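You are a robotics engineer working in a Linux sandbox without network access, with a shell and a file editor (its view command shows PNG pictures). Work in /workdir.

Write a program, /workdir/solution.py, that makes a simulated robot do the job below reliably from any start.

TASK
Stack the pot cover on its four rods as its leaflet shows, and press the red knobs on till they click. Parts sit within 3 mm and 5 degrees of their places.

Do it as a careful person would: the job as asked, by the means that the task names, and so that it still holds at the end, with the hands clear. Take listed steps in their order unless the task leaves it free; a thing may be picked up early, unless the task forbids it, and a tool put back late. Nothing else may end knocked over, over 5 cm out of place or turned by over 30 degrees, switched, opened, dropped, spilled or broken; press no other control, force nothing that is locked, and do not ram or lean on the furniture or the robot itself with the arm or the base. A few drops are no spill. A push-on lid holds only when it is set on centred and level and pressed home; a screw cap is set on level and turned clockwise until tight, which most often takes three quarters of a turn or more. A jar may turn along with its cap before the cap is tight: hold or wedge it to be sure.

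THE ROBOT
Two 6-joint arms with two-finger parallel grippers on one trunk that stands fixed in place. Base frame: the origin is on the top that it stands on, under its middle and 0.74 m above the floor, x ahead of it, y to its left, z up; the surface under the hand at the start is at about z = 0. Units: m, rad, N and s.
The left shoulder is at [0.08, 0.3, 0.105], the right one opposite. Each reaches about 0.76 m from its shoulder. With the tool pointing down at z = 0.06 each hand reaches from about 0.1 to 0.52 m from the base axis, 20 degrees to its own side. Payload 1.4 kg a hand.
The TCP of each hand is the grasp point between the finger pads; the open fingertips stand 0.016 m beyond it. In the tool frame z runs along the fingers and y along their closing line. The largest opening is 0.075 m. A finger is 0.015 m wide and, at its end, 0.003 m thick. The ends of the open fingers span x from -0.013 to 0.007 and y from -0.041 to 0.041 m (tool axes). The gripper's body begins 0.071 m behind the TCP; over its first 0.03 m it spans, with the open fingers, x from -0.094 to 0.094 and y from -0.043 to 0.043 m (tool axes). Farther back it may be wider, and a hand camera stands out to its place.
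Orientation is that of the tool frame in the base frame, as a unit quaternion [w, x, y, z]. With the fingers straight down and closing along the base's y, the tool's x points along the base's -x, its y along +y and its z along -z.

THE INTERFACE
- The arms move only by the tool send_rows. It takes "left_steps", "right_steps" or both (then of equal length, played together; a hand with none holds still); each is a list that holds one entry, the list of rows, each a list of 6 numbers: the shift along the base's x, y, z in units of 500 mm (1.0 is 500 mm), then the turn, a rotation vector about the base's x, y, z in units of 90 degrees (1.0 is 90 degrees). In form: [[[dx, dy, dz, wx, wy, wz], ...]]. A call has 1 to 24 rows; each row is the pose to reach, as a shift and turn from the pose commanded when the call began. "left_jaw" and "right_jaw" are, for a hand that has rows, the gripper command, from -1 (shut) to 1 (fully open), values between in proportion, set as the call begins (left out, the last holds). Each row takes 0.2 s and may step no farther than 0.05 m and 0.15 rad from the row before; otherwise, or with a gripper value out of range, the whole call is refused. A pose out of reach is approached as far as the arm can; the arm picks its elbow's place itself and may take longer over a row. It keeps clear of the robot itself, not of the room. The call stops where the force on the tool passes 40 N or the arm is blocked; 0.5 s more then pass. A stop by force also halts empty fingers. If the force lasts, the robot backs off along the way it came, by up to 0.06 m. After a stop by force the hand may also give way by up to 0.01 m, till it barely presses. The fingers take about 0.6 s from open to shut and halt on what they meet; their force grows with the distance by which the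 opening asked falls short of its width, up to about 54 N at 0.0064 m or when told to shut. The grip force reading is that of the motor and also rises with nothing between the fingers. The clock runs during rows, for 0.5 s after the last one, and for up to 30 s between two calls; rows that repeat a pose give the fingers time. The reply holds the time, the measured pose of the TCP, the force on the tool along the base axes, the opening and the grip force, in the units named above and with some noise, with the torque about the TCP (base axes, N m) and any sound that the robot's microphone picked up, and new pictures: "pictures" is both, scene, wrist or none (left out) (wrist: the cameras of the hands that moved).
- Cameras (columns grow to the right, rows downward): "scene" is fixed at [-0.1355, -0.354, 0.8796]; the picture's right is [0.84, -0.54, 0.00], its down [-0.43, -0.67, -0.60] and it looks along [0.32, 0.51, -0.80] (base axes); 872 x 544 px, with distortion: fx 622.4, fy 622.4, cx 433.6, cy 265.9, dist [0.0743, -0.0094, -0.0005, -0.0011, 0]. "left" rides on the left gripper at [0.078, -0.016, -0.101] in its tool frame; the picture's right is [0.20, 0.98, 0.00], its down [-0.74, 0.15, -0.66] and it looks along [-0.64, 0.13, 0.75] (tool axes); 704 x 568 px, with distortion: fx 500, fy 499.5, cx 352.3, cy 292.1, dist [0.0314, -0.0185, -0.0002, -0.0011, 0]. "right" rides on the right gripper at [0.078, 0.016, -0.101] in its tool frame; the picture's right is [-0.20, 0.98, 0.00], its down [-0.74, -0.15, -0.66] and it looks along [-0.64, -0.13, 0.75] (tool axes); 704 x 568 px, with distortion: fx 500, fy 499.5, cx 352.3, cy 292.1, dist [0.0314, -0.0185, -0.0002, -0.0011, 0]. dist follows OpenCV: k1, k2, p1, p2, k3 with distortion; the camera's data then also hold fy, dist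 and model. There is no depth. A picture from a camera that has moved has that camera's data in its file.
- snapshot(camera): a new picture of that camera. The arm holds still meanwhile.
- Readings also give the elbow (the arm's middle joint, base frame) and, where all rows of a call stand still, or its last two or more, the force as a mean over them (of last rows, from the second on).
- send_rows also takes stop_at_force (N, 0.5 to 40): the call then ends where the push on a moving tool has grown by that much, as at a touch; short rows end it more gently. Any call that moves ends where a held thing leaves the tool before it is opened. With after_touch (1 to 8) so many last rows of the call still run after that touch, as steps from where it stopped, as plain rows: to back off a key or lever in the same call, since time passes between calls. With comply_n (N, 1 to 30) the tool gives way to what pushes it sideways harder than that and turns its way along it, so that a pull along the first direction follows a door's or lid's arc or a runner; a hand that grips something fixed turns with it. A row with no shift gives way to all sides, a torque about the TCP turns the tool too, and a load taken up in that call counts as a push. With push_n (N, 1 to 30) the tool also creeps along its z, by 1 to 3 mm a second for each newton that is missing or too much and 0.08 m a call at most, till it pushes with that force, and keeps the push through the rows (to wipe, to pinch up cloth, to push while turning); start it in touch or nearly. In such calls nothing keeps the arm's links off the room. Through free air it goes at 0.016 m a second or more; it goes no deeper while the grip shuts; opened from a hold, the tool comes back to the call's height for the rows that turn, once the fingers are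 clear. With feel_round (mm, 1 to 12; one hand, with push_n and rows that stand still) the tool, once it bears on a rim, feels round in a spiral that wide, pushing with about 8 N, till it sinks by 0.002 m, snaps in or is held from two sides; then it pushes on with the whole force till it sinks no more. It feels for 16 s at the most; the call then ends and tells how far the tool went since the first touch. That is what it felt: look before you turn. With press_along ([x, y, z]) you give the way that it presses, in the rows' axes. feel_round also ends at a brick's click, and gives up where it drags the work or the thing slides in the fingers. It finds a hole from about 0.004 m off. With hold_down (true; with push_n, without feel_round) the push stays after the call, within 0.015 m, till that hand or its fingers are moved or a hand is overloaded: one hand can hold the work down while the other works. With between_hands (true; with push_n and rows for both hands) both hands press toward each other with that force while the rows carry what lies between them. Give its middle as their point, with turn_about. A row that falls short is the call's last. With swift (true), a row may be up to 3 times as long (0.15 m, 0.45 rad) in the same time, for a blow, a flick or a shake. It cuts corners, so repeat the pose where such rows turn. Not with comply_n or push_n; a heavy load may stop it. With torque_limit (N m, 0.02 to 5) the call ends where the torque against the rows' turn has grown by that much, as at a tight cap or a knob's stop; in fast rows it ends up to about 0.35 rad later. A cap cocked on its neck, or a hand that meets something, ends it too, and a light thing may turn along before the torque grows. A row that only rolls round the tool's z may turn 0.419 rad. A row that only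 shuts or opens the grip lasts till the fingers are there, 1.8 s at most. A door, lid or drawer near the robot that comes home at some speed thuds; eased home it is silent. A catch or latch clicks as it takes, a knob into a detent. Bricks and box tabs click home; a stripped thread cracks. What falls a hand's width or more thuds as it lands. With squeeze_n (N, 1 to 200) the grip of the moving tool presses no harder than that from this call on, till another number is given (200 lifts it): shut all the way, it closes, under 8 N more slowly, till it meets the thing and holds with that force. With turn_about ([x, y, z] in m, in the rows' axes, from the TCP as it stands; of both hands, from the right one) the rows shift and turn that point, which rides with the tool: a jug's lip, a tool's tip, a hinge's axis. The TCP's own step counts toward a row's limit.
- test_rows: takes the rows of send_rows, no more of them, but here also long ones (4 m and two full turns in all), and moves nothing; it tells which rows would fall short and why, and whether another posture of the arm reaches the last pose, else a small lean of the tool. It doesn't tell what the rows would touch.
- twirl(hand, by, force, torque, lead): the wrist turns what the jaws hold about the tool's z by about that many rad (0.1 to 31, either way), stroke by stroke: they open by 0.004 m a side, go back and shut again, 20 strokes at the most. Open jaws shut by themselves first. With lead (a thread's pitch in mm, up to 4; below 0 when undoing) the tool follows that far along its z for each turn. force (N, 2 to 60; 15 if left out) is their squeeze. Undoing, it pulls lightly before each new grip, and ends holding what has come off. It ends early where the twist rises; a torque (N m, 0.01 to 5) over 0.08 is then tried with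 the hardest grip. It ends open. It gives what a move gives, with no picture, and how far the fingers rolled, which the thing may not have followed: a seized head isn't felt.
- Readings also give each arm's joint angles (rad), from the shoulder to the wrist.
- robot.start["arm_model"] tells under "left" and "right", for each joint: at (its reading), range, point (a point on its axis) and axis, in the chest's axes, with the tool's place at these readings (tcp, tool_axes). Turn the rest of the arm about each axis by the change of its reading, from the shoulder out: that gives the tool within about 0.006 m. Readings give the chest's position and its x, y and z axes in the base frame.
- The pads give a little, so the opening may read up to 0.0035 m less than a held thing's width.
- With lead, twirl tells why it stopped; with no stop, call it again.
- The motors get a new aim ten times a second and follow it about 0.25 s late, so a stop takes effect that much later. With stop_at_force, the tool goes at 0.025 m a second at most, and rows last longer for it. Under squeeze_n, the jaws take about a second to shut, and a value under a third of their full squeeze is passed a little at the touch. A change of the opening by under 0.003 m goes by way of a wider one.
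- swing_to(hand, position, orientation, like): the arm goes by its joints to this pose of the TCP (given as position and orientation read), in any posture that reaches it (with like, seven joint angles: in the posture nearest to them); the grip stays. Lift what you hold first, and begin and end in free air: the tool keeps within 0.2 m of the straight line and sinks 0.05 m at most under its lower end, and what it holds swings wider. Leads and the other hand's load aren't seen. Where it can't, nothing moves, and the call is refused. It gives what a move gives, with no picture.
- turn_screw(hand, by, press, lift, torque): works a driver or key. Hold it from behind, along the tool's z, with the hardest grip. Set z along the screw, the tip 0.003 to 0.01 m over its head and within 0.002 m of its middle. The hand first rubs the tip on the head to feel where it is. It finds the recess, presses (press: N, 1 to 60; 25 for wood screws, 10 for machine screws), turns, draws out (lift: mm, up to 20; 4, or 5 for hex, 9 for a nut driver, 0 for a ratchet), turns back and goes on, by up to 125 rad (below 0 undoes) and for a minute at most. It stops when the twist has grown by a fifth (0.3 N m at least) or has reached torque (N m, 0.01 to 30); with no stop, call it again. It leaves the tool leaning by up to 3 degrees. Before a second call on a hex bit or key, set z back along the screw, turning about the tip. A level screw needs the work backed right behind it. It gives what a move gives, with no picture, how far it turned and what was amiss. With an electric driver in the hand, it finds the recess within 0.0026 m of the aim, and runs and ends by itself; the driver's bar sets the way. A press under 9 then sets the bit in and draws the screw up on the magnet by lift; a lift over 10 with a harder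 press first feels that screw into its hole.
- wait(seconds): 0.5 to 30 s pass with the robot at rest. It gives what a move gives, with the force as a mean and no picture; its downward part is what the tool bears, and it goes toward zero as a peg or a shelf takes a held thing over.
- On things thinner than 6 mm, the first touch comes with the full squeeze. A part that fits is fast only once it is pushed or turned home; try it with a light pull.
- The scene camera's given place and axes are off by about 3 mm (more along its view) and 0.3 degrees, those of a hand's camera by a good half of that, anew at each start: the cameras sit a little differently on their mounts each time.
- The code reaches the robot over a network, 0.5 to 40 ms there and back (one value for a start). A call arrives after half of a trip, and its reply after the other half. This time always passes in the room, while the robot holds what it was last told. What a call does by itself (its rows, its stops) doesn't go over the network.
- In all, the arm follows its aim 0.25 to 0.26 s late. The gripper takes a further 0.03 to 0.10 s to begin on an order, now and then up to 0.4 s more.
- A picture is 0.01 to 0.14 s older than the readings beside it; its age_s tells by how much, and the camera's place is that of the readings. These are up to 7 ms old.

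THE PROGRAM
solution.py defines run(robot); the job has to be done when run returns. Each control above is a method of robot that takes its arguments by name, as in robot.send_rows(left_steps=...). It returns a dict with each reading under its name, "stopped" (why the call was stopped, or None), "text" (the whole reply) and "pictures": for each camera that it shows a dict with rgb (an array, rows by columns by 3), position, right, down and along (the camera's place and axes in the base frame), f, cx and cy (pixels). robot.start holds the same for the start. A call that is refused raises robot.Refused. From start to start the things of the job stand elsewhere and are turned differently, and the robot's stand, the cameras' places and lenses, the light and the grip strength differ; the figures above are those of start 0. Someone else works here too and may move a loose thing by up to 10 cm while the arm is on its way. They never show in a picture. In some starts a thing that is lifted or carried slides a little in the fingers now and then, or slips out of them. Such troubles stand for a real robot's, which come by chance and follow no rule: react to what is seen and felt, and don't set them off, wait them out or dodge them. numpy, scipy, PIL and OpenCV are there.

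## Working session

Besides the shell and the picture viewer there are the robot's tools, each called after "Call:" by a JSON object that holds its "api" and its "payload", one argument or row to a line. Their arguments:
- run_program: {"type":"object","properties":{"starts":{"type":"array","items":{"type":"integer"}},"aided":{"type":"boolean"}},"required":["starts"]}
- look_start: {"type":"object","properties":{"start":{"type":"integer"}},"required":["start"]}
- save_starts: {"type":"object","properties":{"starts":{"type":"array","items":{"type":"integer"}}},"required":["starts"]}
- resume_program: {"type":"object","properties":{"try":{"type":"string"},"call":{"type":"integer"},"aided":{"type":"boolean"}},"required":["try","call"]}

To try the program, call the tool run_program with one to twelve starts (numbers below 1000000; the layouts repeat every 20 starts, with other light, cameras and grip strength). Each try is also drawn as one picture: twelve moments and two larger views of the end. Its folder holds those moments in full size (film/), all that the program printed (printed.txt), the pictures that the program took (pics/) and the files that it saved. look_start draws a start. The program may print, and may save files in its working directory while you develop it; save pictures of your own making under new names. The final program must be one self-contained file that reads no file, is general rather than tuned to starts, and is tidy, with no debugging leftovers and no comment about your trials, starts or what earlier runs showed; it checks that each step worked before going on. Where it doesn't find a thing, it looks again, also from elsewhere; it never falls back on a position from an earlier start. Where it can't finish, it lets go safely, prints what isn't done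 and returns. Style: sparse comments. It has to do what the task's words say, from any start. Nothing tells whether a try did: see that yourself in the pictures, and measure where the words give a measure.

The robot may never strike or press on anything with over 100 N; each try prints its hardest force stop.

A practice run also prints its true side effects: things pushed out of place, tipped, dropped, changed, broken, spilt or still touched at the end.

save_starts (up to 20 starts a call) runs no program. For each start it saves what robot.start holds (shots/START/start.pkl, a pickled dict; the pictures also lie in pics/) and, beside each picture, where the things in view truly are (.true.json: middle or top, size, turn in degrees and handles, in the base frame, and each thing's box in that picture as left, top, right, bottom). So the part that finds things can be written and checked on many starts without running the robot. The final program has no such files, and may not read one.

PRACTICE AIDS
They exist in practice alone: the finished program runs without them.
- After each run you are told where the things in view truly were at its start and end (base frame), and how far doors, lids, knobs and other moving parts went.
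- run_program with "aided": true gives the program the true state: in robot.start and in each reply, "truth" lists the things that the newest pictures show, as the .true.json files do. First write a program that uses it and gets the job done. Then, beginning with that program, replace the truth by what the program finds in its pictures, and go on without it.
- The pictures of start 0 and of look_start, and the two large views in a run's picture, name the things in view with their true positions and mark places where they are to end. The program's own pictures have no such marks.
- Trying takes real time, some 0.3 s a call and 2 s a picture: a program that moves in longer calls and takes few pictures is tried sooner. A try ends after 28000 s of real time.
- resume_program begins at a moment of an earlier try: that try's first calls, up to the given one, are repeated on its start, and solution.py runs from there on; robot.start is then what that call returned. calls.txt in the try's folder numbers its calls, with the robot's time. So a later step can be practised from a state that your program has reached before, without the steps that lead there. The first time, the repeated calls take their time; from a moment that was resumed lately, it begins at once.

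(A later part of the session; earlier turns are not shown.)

Call:
{"api": "run_program", "payload": {
  "starts": [210,61,62,63,64,66,68,69],
  "aided": true
}}

```text
start 210: the program ran to its end; ended at 1101 s after 560 calls; force stops 0; side effects: cover knob2 is still touched; cover white1 was dropped, not set down; cover blue1 was dropped, not set down; picture: runs/018_start210/film.png
truly, at the start (base frame, m): yellow slat middle [0.395, 0.075, 0.027], turned 0.0 degrees; yellow slat middle [0.409, -0.48, 0.027], turned 65.0 degrees; blue slat middle [0.328, 0.165, 0.027], turned -25.0 degrees; blue slat middle [0.463, -0.197, 0.027], turned -97.0 degrees; white slat middle [0.346, -0.022, 0.027], turned 164.0 degrees; white slat middle [0.141, -0.373, 0.014], turned -108.0 degrees; post knob middle [0.216, 0.152, 0.026], turned 148.0 degrees; post knob middle [0.203, -0.067, 0.026], turned 82.0 degrees; post knob middle [0.141, -0.032, 0.013], turned 121.0 degrees; post knob middle [0.139, -0.207, 0.013], turned 36.0 degrees; slat board middle [0.36, -0.15, 0.01], turned -90.0 degrees; pot cover floor middle [0.315, -0.15, 0.071], turned -90.0 degrees; pot cover leaflet middle [0.636, -0.152, 0.133], turned -90.0 degrees
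truly, at the end (base frame, m): yellow slat middle [0.38, -0.153, 0.043], turned 90.0 degrees; yellow slat middle [0.252, -0.154, 0.043], turned -90.0 degrees; blue slat middle [0.315, -0.088, 0.073], turned 0.0 degrees; blue slat middle [0.317, -0.218, 0.073], turned -180.0 degrees; white slat middle [0.251, -0.152, 0.103], turned -90.0 degrees; white slat middle [0.379, -0.152, 0.103], turned 90.0 degrees; post knob middle [0.252, -0.089, 0.132], turned 163.0 degrees; post knob middle [0.38, -0.214, 0.148], turned -148.0 degrees; post knob middle [0.141, -0.032, 0.013], turned 121.0 degrees; post knob middle [0.139, -0.207, 0.013], turned 36.0 degrees; pot cover floor middle [0.316, -0.153, 0.071], turned -90.0 degrees; slat board middle [0.36, -0.154, 0.01], turned -90.0 degrees; pot cover leaflet middle [0.636, -0.152, 0.133], turned -90.0 degrees
Trouble: the yellow slat is no longer where it was seen.
Trouble: the yellow slat is not where it was seen.
Trouble: the blue slat has left the fingers.
Trouble: the right arm fell short.
Trouble: the blue slat does not seem to be home.
Trouble: the blue slat has left the fingers.
Trouble: the blue slat has left the fingers.
Trouble: the blue slat does not seem to be home.
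Trouble: the blue slat does not seem to be home.
Trouble: the white slat has left the fingers.
Trouble: the white slat has left the fingers.
Trouble: no white slat was found.
Trouble: no white slat was found.
Trouble: no white slat was found.
Trouble: no white slat was found.
Trouble: no white slat was found.
Trouble: the fingers met something on their way to the white slat.
Traceback (most recent call last):
  File "solution.py", line 2440, in run
    try: _run(robot)
         ~~~~^^^^^^^
  File "solution.py", line 2385, in run
    job.work()
    ~~~~~~~~^^
  File "solution.py", line 2373, in work
    self.attempt(self.step, kind)
    ~~~~~~~~~~~~^^^^^^^^^^^^^^^^^
  File "solution.py", line 2347, in attempt
    action(*arguments)
    ~~~~~~^^^^^^^^^^^^
  File "solution.py", line 2342, in step
    self.thread(move)
    ~~~~~~~~~~~^^^^^^
  File "solution.py", line 2457, in thread
    _thread(self,move)
    ~~~~~~~^^^^^^^^^^^
  File "solution.py", line 2227, in thread
    way = self.line_up(move)
  File "solution.py", line 2206, in line_up
    arm.look()
    ~~~~~~~~^^
  File "solution.py", line 1506, in look
    view = self.picture()
  File "solution.py", line 1484, in picture
    picture = self.send([self.command], pictures='wrist')['pictures'][self.name]
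              ~~~~~~~~~^^^^^^^^^^^^^^^^^^^^^^^^^^^^^^^^^^
  File "solution.py", line 1300, in send
    reply = self.robot.send_rows(**{self.name + '_steps': self.rows(poses)}, **options)
  File "solution.py", line 2405, in call
    if time.time()-s.t0>LIMIT or s.t>1100: raise RuntimeError('watchdog')
                                           ^^^^^^^^^^^^^^^^^^^^^^^^^^^^^^
RuntimeError: watchdog

real 1891 waiting 1436 sim 1101 calls 560 views 159

start 61: the program ran to its end; ended at 490 s after 179 calls; force stops 0; side effects: cover yellow1 was dropped, not set down; cover yellow2 was dropped, not set down; picture: runs/018_start61/film.png
truly, at the start (base frame, m): yellow slat middle [0.181, 0.12, 0.015], turned -91.0 degrees; yellow slat middle [0.413, -0.538, 0.026], turned 86.0 degrees; blue slat middle [0.432, 0.234, 0.027], turned 90.0 degrees; blue slat middle [0.395, -0.31, 0.027], turned 0.0 degrees; white slat middle [0.269, 0.034, 0.027], turned 85.0 degrees; white slat middle [0.395, -0.375, 0.027], turned 0.0 degrees; post knob middle [0.449, 0.076, 0.026], turned 81.0 degrees; post knob middle [0.207, -0.166, 0.026], turned -95.0 degrees; post knob middle [0.207, -0.32, 0.026], turned 104.0 degrees; post knob middle [0.258, -0.364, 0.026], turned 97.0 degrees; slat board middle [0.36, -0.15, 0.01], turned -90.0 degrees; pot cover floor middle [0.315, -0.15, 0.071], turned -90.0 degrees; pot cover leaflet middle [0.643, -0.091, 0.133], turned -93.0 degrees
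truly, at the end (base frame, m): yellow slat middle [0.132, 0.167, 0.015], turned -136.0 degrees; yellow slat middle [0.066, -0.008, 0.015], turned -89.0 degrees; blue slat middle [0.432, 0.234, 0.027], turned 90.0 degrees; blue slat middle [0.125, -0.542, 0.015], turned -90.0 degrees; white slat middle [0.267, 0.034, 0.027], turned 84.0 degrees; white slat middle [0.396, -0.381, 0.027], turned 2.0 degrees; post knob middle [0.449, 0.076, 0.026], turned 82.0 degrees; post knob middle [0.207, -0.166, 0.026], turned -95.0 degrees; post knob middle [0.207, -0.32, 0.026], turned 104.0 degrees; post knob middle [0.244, -0.485, 0.026], turned 146.0 degrees; pot cover floor middle [0.315, -0.15, 0.071], turned -90.0 degrees; slat board middle [0.36, -0.15, 0.01], turned -90.0 degrees
Trouble: the yellow slat has left the fingers.
Trouble: the yellow slat is no longer where it was seen.
Trouble: the yellow slat is not where it was seen.
Trouble: the yellow slat has left the fingers.
Trouble: the yellow slat is not where it was seen.
Trouble: the yellow slat is not where it was seen.
Trouble: the yellow slat has left the fingers.
Trouble: the yellow slat has left the fingers.
Trouble: the yellow slat has left the fingers.
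Not done: still to be put on: yellow slat, yellow slat, blue slat, blue slat, white slat, white slat, knob, knob, knob, knob.
real 868 waiting 562 sim 490 calls 179 views 44

start 62: the program ran to its end; ended at 600 s after 285 calls; force stops 0; side effects: none; picture: runs/018_start62/film.png
truly, at the start (base frame, m): yellow slat middle [0.477, 0.127, 0.027], turned 89.0 degrees; yellow slat middle [0.395, -0.14, 0.027], turned 0.0 degrees; blue slat middle [0.179, 0.18, 0.015], turned -93.0 degrees; blue slat middle [0.236, -0.025, 0.027], turned -124.0 degrees; white slat middle [0.395, 0.31, 0.027], turned 0.0 degrees; white slat middle [0.395, -0.075, 0.027], turned 0.0 degrees; post knob middle [0.426, 0.146, 0.026], turned -53.0 degrees; post knob middle [0.156, 0.347, 0.014], turned -112.0 degrees; post knob middle [0.241, -0.201, 0.026], turned 105.0 degrees; post knob middle [0.393, -0.22, 0.026], turned 89.0 degrees; slat board middle [0.36, 0.15, 0.01], turned -90.0 degrees; pot cover floor middle [0.315, 0.15, 0.071], turned -90.0 degrees; pot cover leaflet middle [0.65, 0.085, 0.133], turned -90.0 degrees
truly, at the end (base frame, m): yellow slat middle [0.251, 0.151, 0.072], turned 90.0 degrees; yellow slat middle [0.293, 0.101, 0.043], turned -78.0 degrees; blue slat middle [0.179, 0.18, 0.015], turned -93.0 degrees; blue slat middle [0.236, -0.025, 0.027], turned -123.0 degrees; white slat middle [0.395, 0.31, 0.027], turned 0.0 degrees; white slat middle [0.395, -0.075, 0.027], turned 0.0 degrees; post knob middle [0.426, 0.146, 0.026], turned -53.0 degrees; post knob middle [0.156, 0.347, 0.014], turned -112.0 degrees; post knob middle [0.241, -0.201, 0.026], turned 105.0 degrees; post knob middle [0.393, -0.22, 0.026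], turned 89.0 degrees; pot cover floor middle [0.315, 0.151, 0.071], turned -90.0 degrees; slat board middle [0.36, 0.15, 0.01], turned -90.0 degrees
Trouble: the yellow slat has left the fingers.
Trouble: the yellow slat is not where it was seen.
Trouble: the yellow slat has left the fingers.
Trouble: the yellow slat does not seem to be home.
Trouble: the yellow slat does not seem to be home.
Trouble: the yellow slat does not seem to be home.
Trouble: the yellow slat does not seem to be home.
Trouble: the yellow slat does not seem to be home.
Trouble: the yellow slat does not seem to be home.
Trouble: the yellow slat does not seem to be home.
Trouble: the yellow slat does not seem to be home.
Trouble: the yellow slat does not seem to be home.
Trouble: the yellow slat does not seem to be home.
Trouble: the yellow slat does not seem to be home.
Not done: still to be put on: yellow slat, yellow slat, blue slat, blue slat, white slat, white slat, knob, knob, knob, knob.
real 1371 waiting 1007 sim 600 calls 285 views 93

start 63: the program ran to its end; ended at 616 s after 325 calls; force stops 0; side effects: cover white1 was dropped, not set down; picture: runs/018_start63/film.png
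truly, at the start (base frame, m): yellow slat middle [0.395, 0.075, 0.027], turned 0.0 degrees; yellow slat middle [0.395, -0.44, 0.027], turned 0.0 degrees; blue slat middle [0.417, 0.193, 0.027], turned -180.0 degrees; blue slat middle [0.357, -0.536, 0.026], turned 149.0 degrees; white slat middle [0.395, 0.01, 0.027], turned 0.0 degrees; white slat middle [0.432, -0.291, 0.027], turned -25.0 degrees; post knob middle [0.157, 0.026, 0.014], turned -116.0 degrees; post knob middle [0.344, 0.126, 0.026], turned -157.0 degrees; post knob middle [0.177, -0.432, 0.014], turned 171.0 degrees; post knob middle [0.407, -0.391, 0.026], turned -124.0 degrees; pot cover floor middle [0.315, -0.15, 0.071], turned -90.0 degrees; slat board middle [0.36, -0.15, 0.01], turned -90.0 degrees
truly, at the end (base frame, m): yellow slat middle [0.378, -0.151, 0.043], turned 90.0 degrees; yellow slat middle [0.251, -0.151, 0.043], turned 90.0 degrees; blue slat middle [0.315, -0.087, 0.073], turned 180.0 degrees; blue slat middle [0.314, -0.215, 0.073], turned 180.0 degrees; white slat middle [0.378, -0.151, 0.103], turned -90.0 degrees; white slat middle [0.251, -0.15, 0.103], turned 90.0 degrees; post knob middle [0.379, -0.086, 0.132], turned -109.0 degrees; post knob middle [0.251, -0.214, 0.132], turned -146.0 degrees; post knob middle [0.379, -0.214, 0.132], turned -178.0 degrees; post knob middle [0.251, -0.086, 0.132], turned -18.0 degrees; pot cover floor middle [0.315, -0.15, 0.071], turned -90.0 degrees; slat board middle [0.36, -0.15, 0.01], turned -90.0 degrees
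Trouble: the blue slat has left the fingers.
Trouble: the white slat has left the fingers.
Trouble: the white slat has left the fingers.
Trouble: the white slat has left the fingers.
Trouble: the white slat has left the fingers.
The pot cover is stacked.
real 1125 waiting 858 sim 616 calls 325 views 90

start 64: the program ran to its end; ended at 707 s after 371 calls; force stops 0; side effects: cover blue1 was dropped, not set down; cover blue2 was dropped, not set down; cover yellow2 was dropped, not set down; cover yellow1 was dropped, not set down; picture: runs/018_start64/film.png
truly, at the start (base frame, m): yellow slat middle [0.395, 0.175, 0.027], turned 0.0 degrees; yellow slat middle [0.417, -0.442, 0.024], turned 170.0 degrees; blue slat middle [0.401, 0.087, 0.027], turned 21.0 degrees; blue slat middle [0.241, -0.352, 0.027], turned -8.0 degrees; white slat middle [0.401, 0.326, 0.027], turned -146.0 degrees; white slat middle [0.317, -0.202, 0.027], turned 5.0 degrees; post knob middle [0.165, 0.116, 0.014], turned -67.0 degrees; post knob middle [0.155, 0.298, 0.013], turned 155.0 degrees; post knob middle [0.183, -0.203, 0.014], turned -47.0 degrees; post knob middle [0.461, -0.138, 0.026], turned 179.0 degrees; slat board middle [0.36, -0.05, 0.01], turned -90.0 degrees; pot cover floor middle [0.315, -0.05, 0.071], turned -90.0 degrees; pot cover leaflet middle [0.638, -0.07, 0.133], turned -89.0 degrees
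truly, at the end (base frame, m): yellow slat middle [0.38, -0.049, 0.043], turned 90.0 degrees; yellow slat middle [0.252, -0.05, 0.043], turned -90.0 degrees; blue slat middle [0.315, -0.114, 0.073], turned 0.0 degrees; blue slat middle [0.316, 0.014, 0.073], turned 0.0 degrees; white slat middle [0.38, -0.049, 0.103], turned 90.0 degrees; white slat middle [0.252, -0.051, 0.103], turned 90.0 degrees; post knob middle [0.252, 0.014, 0.132], turned -143.0 degrees; post knob middle [0.38, 0.014, 0.132], turned -3.0 degrees; post knob middle [0.251, -0.114, 0.132], turned 39.0 degrees; post knob middle [0.38, -0.114, 0.132], turned 165.0 degrees; pot cover floor middle [0.316, -0.05, 0.071], turned -90.0 degrees; slat board middle [0.36, -0.05, 0.01], turned -90.0 degrees
Trouble: the yellow slat is not where it was seen.
Trouble: the yellow slat has left the fingers.
Trouble: the yellow slat has left the fingers.
Trouble: the yellow slat has shifted too far in the fingers.
Trouble: the blue slat has left the fingers.
Trouble: the blue slat has left the fingers.
Trouble: the blue slat has left the fingers.
Trouble: the fingers met something on their way to the knob.
The pot cover is stacked.
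real 1265 waiting 946 sim 707 calls 371 views 97

start 66: the program ran to its end; ended at 811 s after 373 calls; force stops 0; side effects: cover yellow1 was dropped, not set down; cover blue1 was dropped, not set down; picture: runs/018_start66/film.png
truly, at the start (base frame, m): yellow slat middle [0.154, 0.172, 0.014], turned -104.0 degrees; yellow slat middle [0.41, -0.366, 0.027], turned -127.0 degrees; blue slat middle [0.386, 0.116, 0.027], turned 6.0 degrees; blue slat middle [0.168, -0.456, 0.022], turned -119.0 degrees; white slat middle [0.327, -0.009, 0.027], turned -27.0 degrees; white slat middle [0.256, -0.306, 0.027], turned -8.0 degrees; post knob middle [0.326, 0.227, 0.026], turned -34.0 degrees; post knob middle [0.203, -0.057, 0.026], turned -174.0 degrees; post knob middle [0.331, -0.528, 0.026], turned 104.0 degrees; slat board middle [0.36, -0.15, 0.01], turned -90.0 degrees; pot cover floor middle [0.315, -0.15, 0.071], turned -90.0 degrees; pot cover leaflet middle [0.653, -0.15, 0.133], turned -89.0 degrees
truly, at the end (base frame, m): yellow slat middle [0.38, -0.151, 0.043], turned -90.0 degrees; yellow slat middle [0.251, -0.15, 0.043], turned -90.0 degrees; blue slat middle [0.315, -0.086, 0.073], turned 0.0 degrees; blue slat middle [0.315, -0.214, 0.073], turned 0.0 degrees; white slat middle [0.252, -0.15, 0.103], turned 90.0 degrees; white slat middle [0.38, -0.15, 0.103], turned 90.0 degrees; post knob middle [0.251, -0.214, 0.132], turned 121.0 degrees; post knob middle [0.379, -0.215, 0.132], turned -33.0 degrees; post knob middle [0.251, -0.086, 0.132], turned -133.0 degrees; pot cover floor middle [0.315, -0.15, 0.071], turned -90.0 degrees; slat board middle [0.36, -0.15, 0.01], turned -90.0 degrees
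Trouble: the fingers met something on their way to the yellow slat.
Trouble: the yellow slat has left the fingers.
Trouble: the yellow slat has left the fingers.
Trouble: the yellow slat has left the fingers.
Trouble: the blue slat is not where it was seen.
Trouble: the blue slat has left the fingers.
Trouble: the blue slat has left the fingers.
Trouble: the fingers met something on their way to the knob.
The pot cover is stacked.
real 1399 waiting 1046 sim 811 calls 373 views 102

start 68: the program ran to its end; ended at 420 s after 155 calls; force stops 0; side effects: cover yellow1 was dropped, not set down; picture: runs/018_start68/film.png
truly, at the start (base frame, m): yellow slat middle [0.201, 0.069, 0.027], turned -84.0 degrees; yellow slat middle [0.449, -0.493, 0.027], turned 138.0 degrees; blue slat middle [0.455, 0.197, 0.027], turned -44.0 degrees; blue slat middle [0.395, -0.31, 0.027], turned 0.0 degrees; white slat middle [0.456, -0.1, 0.027], turned -107.0 degrees; white slat middle [0.395, -0.375, 0.027], turned 0.0 degrees; post knob middle [0.303, 0.091, 0.026], turned 10.0 degrees; post knob middle [0.402, -0.261, 0.026], turned -157.0 degrees; post knob middle [0.201, -0.338, 0.026], turned -133.0 degrees; post knob middle [0.252, -0.347, 0.026], turned 104.0 degrees; slat board middle [0.36, -0.15, 0.01], turned -90.0 degrees; pot cover floor middle [0.315, -0.15, 0.071], turned -90.0 degrees; pot cover leaflet middle [0.636, -0.123, 0.133], turned -89.0 degrees
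truly, at the end (base frame, m): yellow slat middle [0.384, -0.307, 0.056], turned -91.0 degrees; yellow slat middle [0.156, -0.064, 0.015], turned -105.0 degrees; blue slat middle [0.456, 0.197, 0.027], turned -44.0 degrees; blue slat middle [0.396, -0.31, 0.027], turned 0.0 degrees; white slat middle [0.472, -0.101, 0.027], turned -95.0 degrees; white slat middle [0.396, -0.375, 0.027], turned 0.0 degrees; post knob middle [0.304, 0.091, 0.026], turned 10.0 degrees; post knob middle [0.403, -0.261, 0.026], turned -157.0 degrees; post knob middle [0.202, -0.338, 0.026], turned -133.0 degrees; post knob middle [0.253, -0.347, 0.026], turned 104.0 degrees; pot cover floor middle [0.242, -0.187, 0.079], turned -151.0 degrees; slat board middle [0.361, -0.15, 0.01], turned -90.0 degrees
Trouble: the yellow slat has left the fingers.
Trouble: the yellow slat has left the fingers.
Trouble: the yellow slat has left the fingers.
Trouble: the yellow slat has left the fingers.
Trouble: the yellow slat is not where it was seen.
Trouble: the yellow slat has left the fingers.
Trouble: the floor of the cover has left its place.
Not done: still to be put on: yellow slat, blue slat, blue slat, white slat, white slat, knob, knob, knob, knob.
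real 786 waiting 504 sim 420 calls 155 views 41

start 69: the program ran to its end; ended at 759 s after 367 calls; force stops 0; side effects: cover yellow1 was dropped, not set down; picture: runs/018_start69/film.png
truly, at the start (base frame, m): yellow slat middle [0.373, 0.081, 0.027], turned -85.0 degrees; yellow slat middle [0.395, -0.39, 0.027], turned 0.0 degrees; blue slat middle [0.305, 0.27, 0.027], turned -81.0 degrees; blue slat middle [0.464, -0.279, 0.027], turned -91.0 degrees; white slat middle [0.458, -0.03, 0.027], turned -76.0 degrees; white slat middle [0.42, -0.486, 0.026], turned -140.0 degrees; post knob middle [0.445, 0.155, 0.026], turned 129.0 degrees; post knob middle [0.481, 0.229, 0.026], turned 71.0 degrees; post knob middle [0.209, -0.421, 0.026], turned -47.0 degrees; post knob middle [0.273, -0.3, 0.026], turned -85.0 degrees; slat board middle [0.36, -0.1, 0.01], turned -90.0 degrees; pot cover floor middle [0.315, -0.1, 0.071], turned -90.0 degrees; pot cover leaflet middle [0.654, -0.088, 0.133], turned -90.0 degrees
truly, at the end (base frame, m): yellow slat middle [0.38, -0.101, 0.043], turned -90.0 degrees; yellow slat middle [0.25, -0.1, 0.043], turned 90.0 degrees; blue slat middle [0.316, -0.035, 0.073], turned 0.0 degrees; blue slat middle [0.315, -0.164, 0.073], turned -180.0 degrees; white slat middle [0.251, -0.1, 0.103], turned -91.0 degrees; white slat middle [0.379, -0.101, 0.103], turned -90.0 degrees; post knob middle [0.379, -0.164, 0.132], turned 32.0 degrees; post knob middle [0.251, -0.164, 0.132], turned 12.0 degrees; post knob middle [0.251, -0.036, 0.132], turned 20.0 degrees; pot cover floor middle [0.315, -0.1, 0.071], turned -90.0 degrees; slat board middle [0.36, -0.1, 0.01], turned -90.0 degrees
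Trouble: the yellow slat has left the fingers.
Trouble: the yellow slat is not where it was seen.
Trouble: the yellow slat has left the fingers.
Trouble: the yellow slat has left the fingers.
Trouble: the yellow slat has left the fingers.
Trouble: the yellow slat has left the fingers.
The pot cover is stacked.
real 1338 waiting 1008 sim 759 calls 367 views 97
```

```bash
cd /workdir; ls; ls runs | tail -20; wc -l src/* 2>/dev/null || ls dev
```

```text
dev
pics
runs
shots
solution.py
src
start0
016_start204
016_start205
016_start206
016_start207
016_start208
016_start209
016_start210
016_start211
017_start204
017_start205
017_start206
017_start210
018_start210
018_start61
018_start62
018_start63
018_start64
018_start66
018_start68
018_start69
    37 src/00_head.py
    98 src/10_geom.py
   144 src/20_kin.py
   197 src/30_view.py
   125 src/40_floor.py
   451 src/45_parts.py
   130 src/50_world.py
   365 src/60_arm.py
   299 src/70_plan.py
   235 src/75_survey.py
   290 src/80_task.py
  2371 total
```

```bash
cd /workdir; cat src/00_head.py src/80_task.py
```

```text
"""Stacks the pot cover: yellow, blue and white slats over the four rods, then the red knobs.

The arms' readings are off by degrees, so each arm is calibrated against the cover's floor
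with its own camera. Parts are located by fitting their edges, on the table and in the hand.
Poses are 4 x 4 matrices; units are m, rad and N.
"""
import dataclasses
import functools
import itertools

import cv2
import numpy as np
from scipy import ndimage
from scipy.linalg import block_diag
from scipy.spatial.transform import Rotation

LAYERS = ('yellow', 'blue', 'white', 'red')
SLAT_HALF = np.array([0.080, 0.014, 0.015])
CHAMFER = 0.001
HOLE_RADIUS = 0.0046
ROD_SPAN = 0.064
ROD_RADIUS = 0.004
ROD_TIP_RADIUS = 0.002
ROD_TOP = 0.131
FLOOR_HALF = 0.080
FLOOR_TOP = 0.0278
GROOVE = 0.0268
BRACKET = (0.0563, 0.0906, 0.020)
BOARD_MIDDLE = np.array([0.045, 0.0])
BOARD_HALF = np.array([0.16, 0.38])
BOARD_TOP = 0.012
TABLE_HALF = 0.67
TABLE_END = 0.44
BOARD_TINT = np.array([1.06, 1.0, 0.98])
CORNERS = np.array([[1, 1], [1, -1], [-1, -1], [-1, 1]])
X, Y, Z = np.eye(3)
DEG = np.pi / 180
# ---------------------------------------------------------------- the job

MAX_STEPS = 60
MAX_STEPS_PER_PART = 14
MAX_SECONDS = 1500
TOUCH = 12
PRESS = 32
SEATED = 0.003
PROBES = 0.0028 * np.array([[0, 0], [1, 0], [-1, 0], [0, 0], [0, 1], [0, -1]])


class Job:
    def __init__(self, robot):
        self.world = World()
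        self.arms = left, right = [Arm(robot, name, self.world) for name in ('left', 'right')]
        left.other, right.other = right, left
        self.survey = Survey(robot, self.world, self.arms)
        self.busy = None
        self.unsure = None

    def choose(self, kind):
        """The next move, for a part that the same arm has just seen from close by."""
        world, seats = self.world, self.world.free_seats(kind)
        parts, fresh = self.survey.known(kind), None
        for _ in range(6):
            move = plan_rescue(world, self.arms, kind) or plan_move(world, self.arms, parts, seats, self.busy)
            if move is None and fresh:
                parts = self.survey.known(kind)
                move = (plan_move(world, self.arms, parts, seats, self.busy)
                        or plan_clearing(world, self.arms, parts + seats))
                if move is None:
                    break
            trace('plan', move and (move.arm.name, brief(move.part), 'seat' if move.seat else 'relay', 'lean', round(np.arctan2(move.in_hand[2, 0], move.in_hand[0, 0] * -1) / DEG), mm(move.in_hand[:3, 3]), round(float(move.cost), 1), mm(move.goal[:3, 3])))  # DBG
            if move is None:
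                part = min(parts, key=lambda p: p.sharpness)
                arm, posture = self.arms[int(part.pose[1, 3] < 0)], None
            elif (move.arm, move.part) == fresh:
                return move
            else:
                arm, part = move.arm, move.part
                posture = arm.calibration.solve(raised(move.tool, APPROACH))[0]
            self.survey.inspect(arm, part, posture)
            self.busy, fresh = arm, (arm, part)
            parts = [part] if part.kind == kind else self.survey.known(kind)
        raise Trouble(f'no way was found to bring a {seats[0].name} to its place')

    def pick(self, move):
        arm, part = move.arm, move.part
        arm.go(raised(move.tool, APPROACH), move.opening)
        cov = np.diag([0.002] * 3 + [0.02] * 3) ** 2
        fit = refit(arm.look(), part, lengthwise(part, part.pose), cov, self.world.screens([part]))
        trace('  pre-grasp', fit.match, fit.share, mm(gap(part.pose, fit.pose)))  # DBG
        part.failures.append((arm.name, move.tool))
        tool, in_sight = move.tool, fit.share > 0.3
        if in_sight:
            if fit.match < 0.42 or apart(fit.pose, part.pose) > 0.012:
                raise Trouble(f'the {part.name} is no longer where it was seen')
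            tool = shift(fit.pose[:3, 3] - part.pose[:3, 3]) @ tool
        arm.way_out = way_up(tool)
        arm.settle(raised(tool, 0.032), 0.0015)
        if not arm.ease([tool], TOUCH):
            raise Trouble(f'the fingers met something on their way to the {part.name}')
        trace('  at grasp', mm(gap(arm.pose, tool)))  # DBG
        arm.grip(0)
        trace('  gripped', arm.opening, mm(gap(arm.pose, tool)), arm.force)  # DBG
        if abs(arm.opening - 2 * part.half[1]) > 0.005:
            arm.grip(move.opening)
            raise Trouble(f'the grip missed the {part.name}')
        self.world.loose.remove(part)
        arm.hold(part, shift((inv(arm.pose) @ tool)[:3, 3] * [1, 0, 1]) @ move.in_hand)
        arm.withdraw()
        part.failures.clear()

    def plan_held(self, arm, kind):
        """A move for the part as it now lies in the hand."""
        part, seats = arm.held, self.world.free_seats(kind)
        hold = Move(0, arm, part, arm.in_hand)
        upright = abs(arm.in_hand[2, 2]) > 0.5
        firm = arm.in_hand[2, 3] < (0.014 if part.is_knob else 0.026)
        if part.kind == kind and upright and firm and not part.failures:
            spins = GRIPS[part.is_knob].spins
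            goals = np.concatenate([seat.pose @ spins for seat in seats])
            cost = threading_cost(arm, seats[0], goals, inv(arm.in_hand), 0.5)[0]
            if np.isfinite(cost.min()):
                return dataclasses.replace(hold, goal=goals[cost.argmin()], seat=seats[cost.argmin() // len(spins)])
        seatings = {a: seat_options(a, seats) for a in self.arms if part.kind == kind}
        move = relay(self.world, [hold], seatings, upright) or relay(self.world, [hold], seatings, not upright)
        if move is None:
            raise Trouble(f'no place was found to lay the {part.name} down')
        return move

    def way_to_seat(self, move):
        """Tool poses from the seat up to the stand-off, for the part as it now lies in the hand."""
        grip = inv(move.arm.in_hand)
        cost, tilt = threading_cost(move.arm, move.seat, move.goal[None], grip, 0)
        if not np.isfinite(cost[0]):
            raise Trouble(f'the {move.part.name} has shifted too far in the fingers')
        return [pose @ grip for pose in way_off_rods(move.goal, move.seat.half[2], tilt[0])]

    def line_up(self, move):
        """Holds the part just over the rod tips, until a look confirms its place."""
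        arm = move.arm
        for _ in range(3):
            arm.glide(self.way_to_seat(move)[-2])
            arm.look()
            way = self.way_to_seat(move)
            if apart(arm.pose, way[-2]) < 0.005:
                break
        arm.settle(way[-2], 0.0006)
        arm.way_out = way
        return way

    def thread(self, move):
        """Brings the part over the rods and a little way down them. If it lands on their tips, it tries beside."""
        arm, seat, goal = move.arm, move.seat, move.goal
        arm.go_near(self.way_to_seat(move)[-1])
        view = arm.look()
        ahead = unit(gap(view.pose, arm.pose)[:3] * [1, 1, 0])
        for attempt, offset in enumerate(PROBES @ [ahead, np.cross(Z, ahead)]):
            move.goal = shift(offset) @ goal
            if not offset.any() and (attempt or view.floor_match < SIGHTED):
                self.survey.sight_floor(arm)
            arm.go(self.way_to_seat(move)[-1])
            self.unsure, arm.clicked = seat, False
            arm.look()
            way = self.line_up(move)
            arm.ease([way[2]], TOUCH, 1 if seat.is_knob else 2)
            reached = arm.pose @ arm.in_hand
            if reached[2, 3] - seat.half[2] < ROD_TOP - 0.005:
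                if attempt:
                    move.goal = shift(gap(goal, reached)[:3] * [1, 1, 0]) @ goal
                return
            arm.withdraw()
        move.part.failures.append((arm.name, arm.pose))
        raise Trouble(f'the {move.part.name} does not go over the rod tips')

    def bring_home(self, move):
        """Takes a threaded slat down to its seat, or presses a knob until it clicks. True if that was felt."""
        arm = move.arm
        for depth in (0.005, 0.010, 0.016, 0.024):
            home = move.goal @ inv(arm.in_hand)
            if move.seat.is_knob:
                if not arm.clicked:
                    arm.ease([shift(-depth * Z) @ home], PRESS, 1)
                if arm.clicked:
                    arm.settle(home, 0.002)
                    return True
            elif arm.ease([home], TOUCH + 3):
                return True
            arm.look()
            home = move.goal @ inv(arm.in_hand)
            arm.settle(shift((arm.pose[2, 3] - home[2, 3] + 0.002) * Z) @ home, 0.001)
        return False

    def seat(self, move):
        """Brings a threaded part home, lets go and looks at it."""
        arm, seat = move.arm, move.seat
        felt = self.bring_home(move)
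        arm.release(RELEASE)
        arm.withdraw()
        pose = self.survey.on_rods(arm.look(), seat)
        if not felt or pose is None or apart(pose, seat.pose) > SEATED:
            raise Trouble(f'the {seat.name} does not seem to be home')
        self.world.stacked.append(seat)
        self.unsure = None

    def regrip(self, seat, pose):
        """Takes hold of a part that sits on its rods short of home."""
        options = [(cost, arm, grip, goal) for arm in self.arms
                   for cost, goal, _, grip in zip(*seat_options(arm, [seat]), GRIPS[seat.is_knob].poses)]
        cost, arm, grip, goal = min(options, key=lambda option: option[0])
        move = Move(cost, arm, Part(seat.kind, pose), inv(grip), goal=goal, seat=seat)
        self.busy, arm.in_hand, arm.clicked = arm, move.in_hand, False
        way = self.way_to_seat(move)
        tool = shift((pose[2, 3] - goal[2, 3]) * Z) @ way[0]
        arm.go(shift(max(tool[2, 3] + 0.032 - way[-1][2, 3], 0) * Z) @ way[-1], RELEASE)
        arm.way_out = way
        if not arm.ease([tool], TOUCH):
            raise Trouble(f'the fingers met something on their way to the {seat.name}')
        arm.grip(0)
        arm.hold(move.part, move.in_hand)
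        arm.look()
        return move

    def lay_down(self, move):
        arm, part = move.arm, move.part
        part.failures.append((arm.name, move.goal @ inv(arm.in_hand)))
        arm.go(raised(move.goal @ inv(arm.in_hand), APPROACH))
        self.survey.take_in(arm.look())
        tool = move.goal @ inv(arm.in_hand)
        if clearance(carry(move.goal[None], part.skin), 0, self.world.parts()) < -0.001 or not np.isfinite(
                access_cost(arm, way_up(tool[None]), 0.033, spare=0)):
            raise Trouble(f'the place for the {part.name} does not suit any more')
        arm.way_out = way_up(tool)
        arm.glide(raised(tool, 0.028))
        arm.ease([shift(-0.001 * Z) @ tool], TOUCH)
        if arm.pose[2, 3] - tool[2, 3] > 0.008:
            raise Trouble(f'the {part.name} met something on its way down')
        arm.release(RELEASE - 0.004 * (abs(tool[2, 1]) > 0.5))
        part.pose, part.sharpness, part.failures = move.goal, 0.4, []
        if part.tilt() < 0.7:
            part.pose = rested(self.world, levelled(part), part.skin)
        self.world.loose.append(part)
        arm.withdraw()

    def resolve(self):
        """Finds out where a part is that left the hand over its rods, and brings it home if it is on them."""
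        arm, seat = self.busy, self.unsure
        for _ in range(2):
            view = self.survey.close_view(arm, seat, arm.q)
            pose = self.survey.on_rods(view, seat)
            if pose is not None:
                break
            self.survey.tried.append(view.pose)
        else:
            self.unsure = None
            return
        self.world.loose = [part for part in self.world.loose if apart(part.pose, pose) > 0.02]
        if apart(pose, seat.pose) < SEATED and (arm.clicked or not seat.is_knob):
            self.world.stacked.append(seat)
            self.unsure = None
        else:
            self.seat(self.regrip(seat, pose))

    def step(self, kind):
        holder = next((arm for arm in self.arms if arm.held), None)
        if holder is not None:
            holder.look()
            move = self.plan_held(holder, kind)
        elif self.unsure is not None:
            self.resolve()
            return
        else:
            self.survey.find(kind)
            move = self.choose(kind)
            self.pick(move)
        self.unsure = None
        if move.seat is None:
            self.lay_down(move)
        else:
            self.thread(move)
            self.seat(move)

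    def attempt(self, action, *arguments):
        try:
            action(*arguments)
        except Trouble as trouble:
            print(f'Trouble: {trouble}.')
            trace('TROUBLE', trouble)  # DBG
            for arm in self.arms:
                arm.recover()
                if arm.lost is not None:
                    self.survey.suspect(arm.lost)
                    arm.lost = None
            return False
        return True

    def work(self):
        world = self.world
        if not any(self.attempt(self.survey.find_cover) for _ in range(3)):
            return
        for arm in self.arms:
            any(self.attempt(self.survey.calibrate, arm) for _ in range(3))
        self.attempt(self.survey.take_stock)
        counts = []
        for _ in range(MAX_STEPS):
            kind = next(filter(world.free_seats, LAYERS), None)
            counts.append(len(world.stacked))
            stuck = counts.count(counts[-1]) > MAX_STEPS_PER_PART or self.survey.floor_moved
            if kind is None or stuck or self.arms[0].time > MAX_SECONDS:
                break
            self.attempt(self.step, kind)

    def finish(self):
        for arm in self.arms:
            if arm.held is not None:
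                arm.held.failures.append((arm.name, arm.pose))
                any(self.attempt(self.step, arm.held.kind) or arm.held is None for _ in range(3))
            any(self.attempt(arm.park) for _ in range(2))


def run(robot):
    job = Job(robot)
    job.work()
    job.finish()
    if job.world.floor is None:
        print('Not done: the floor of the cover was not found.')
        return
    left_out = [seat.name for kind in LAYERS for seat in job.world.free_seats(kind)]
    print('Not done: still to be put on: ' + ', '.join(left_out) + '.' if left_out else 'The pot cover is stacked.')
```

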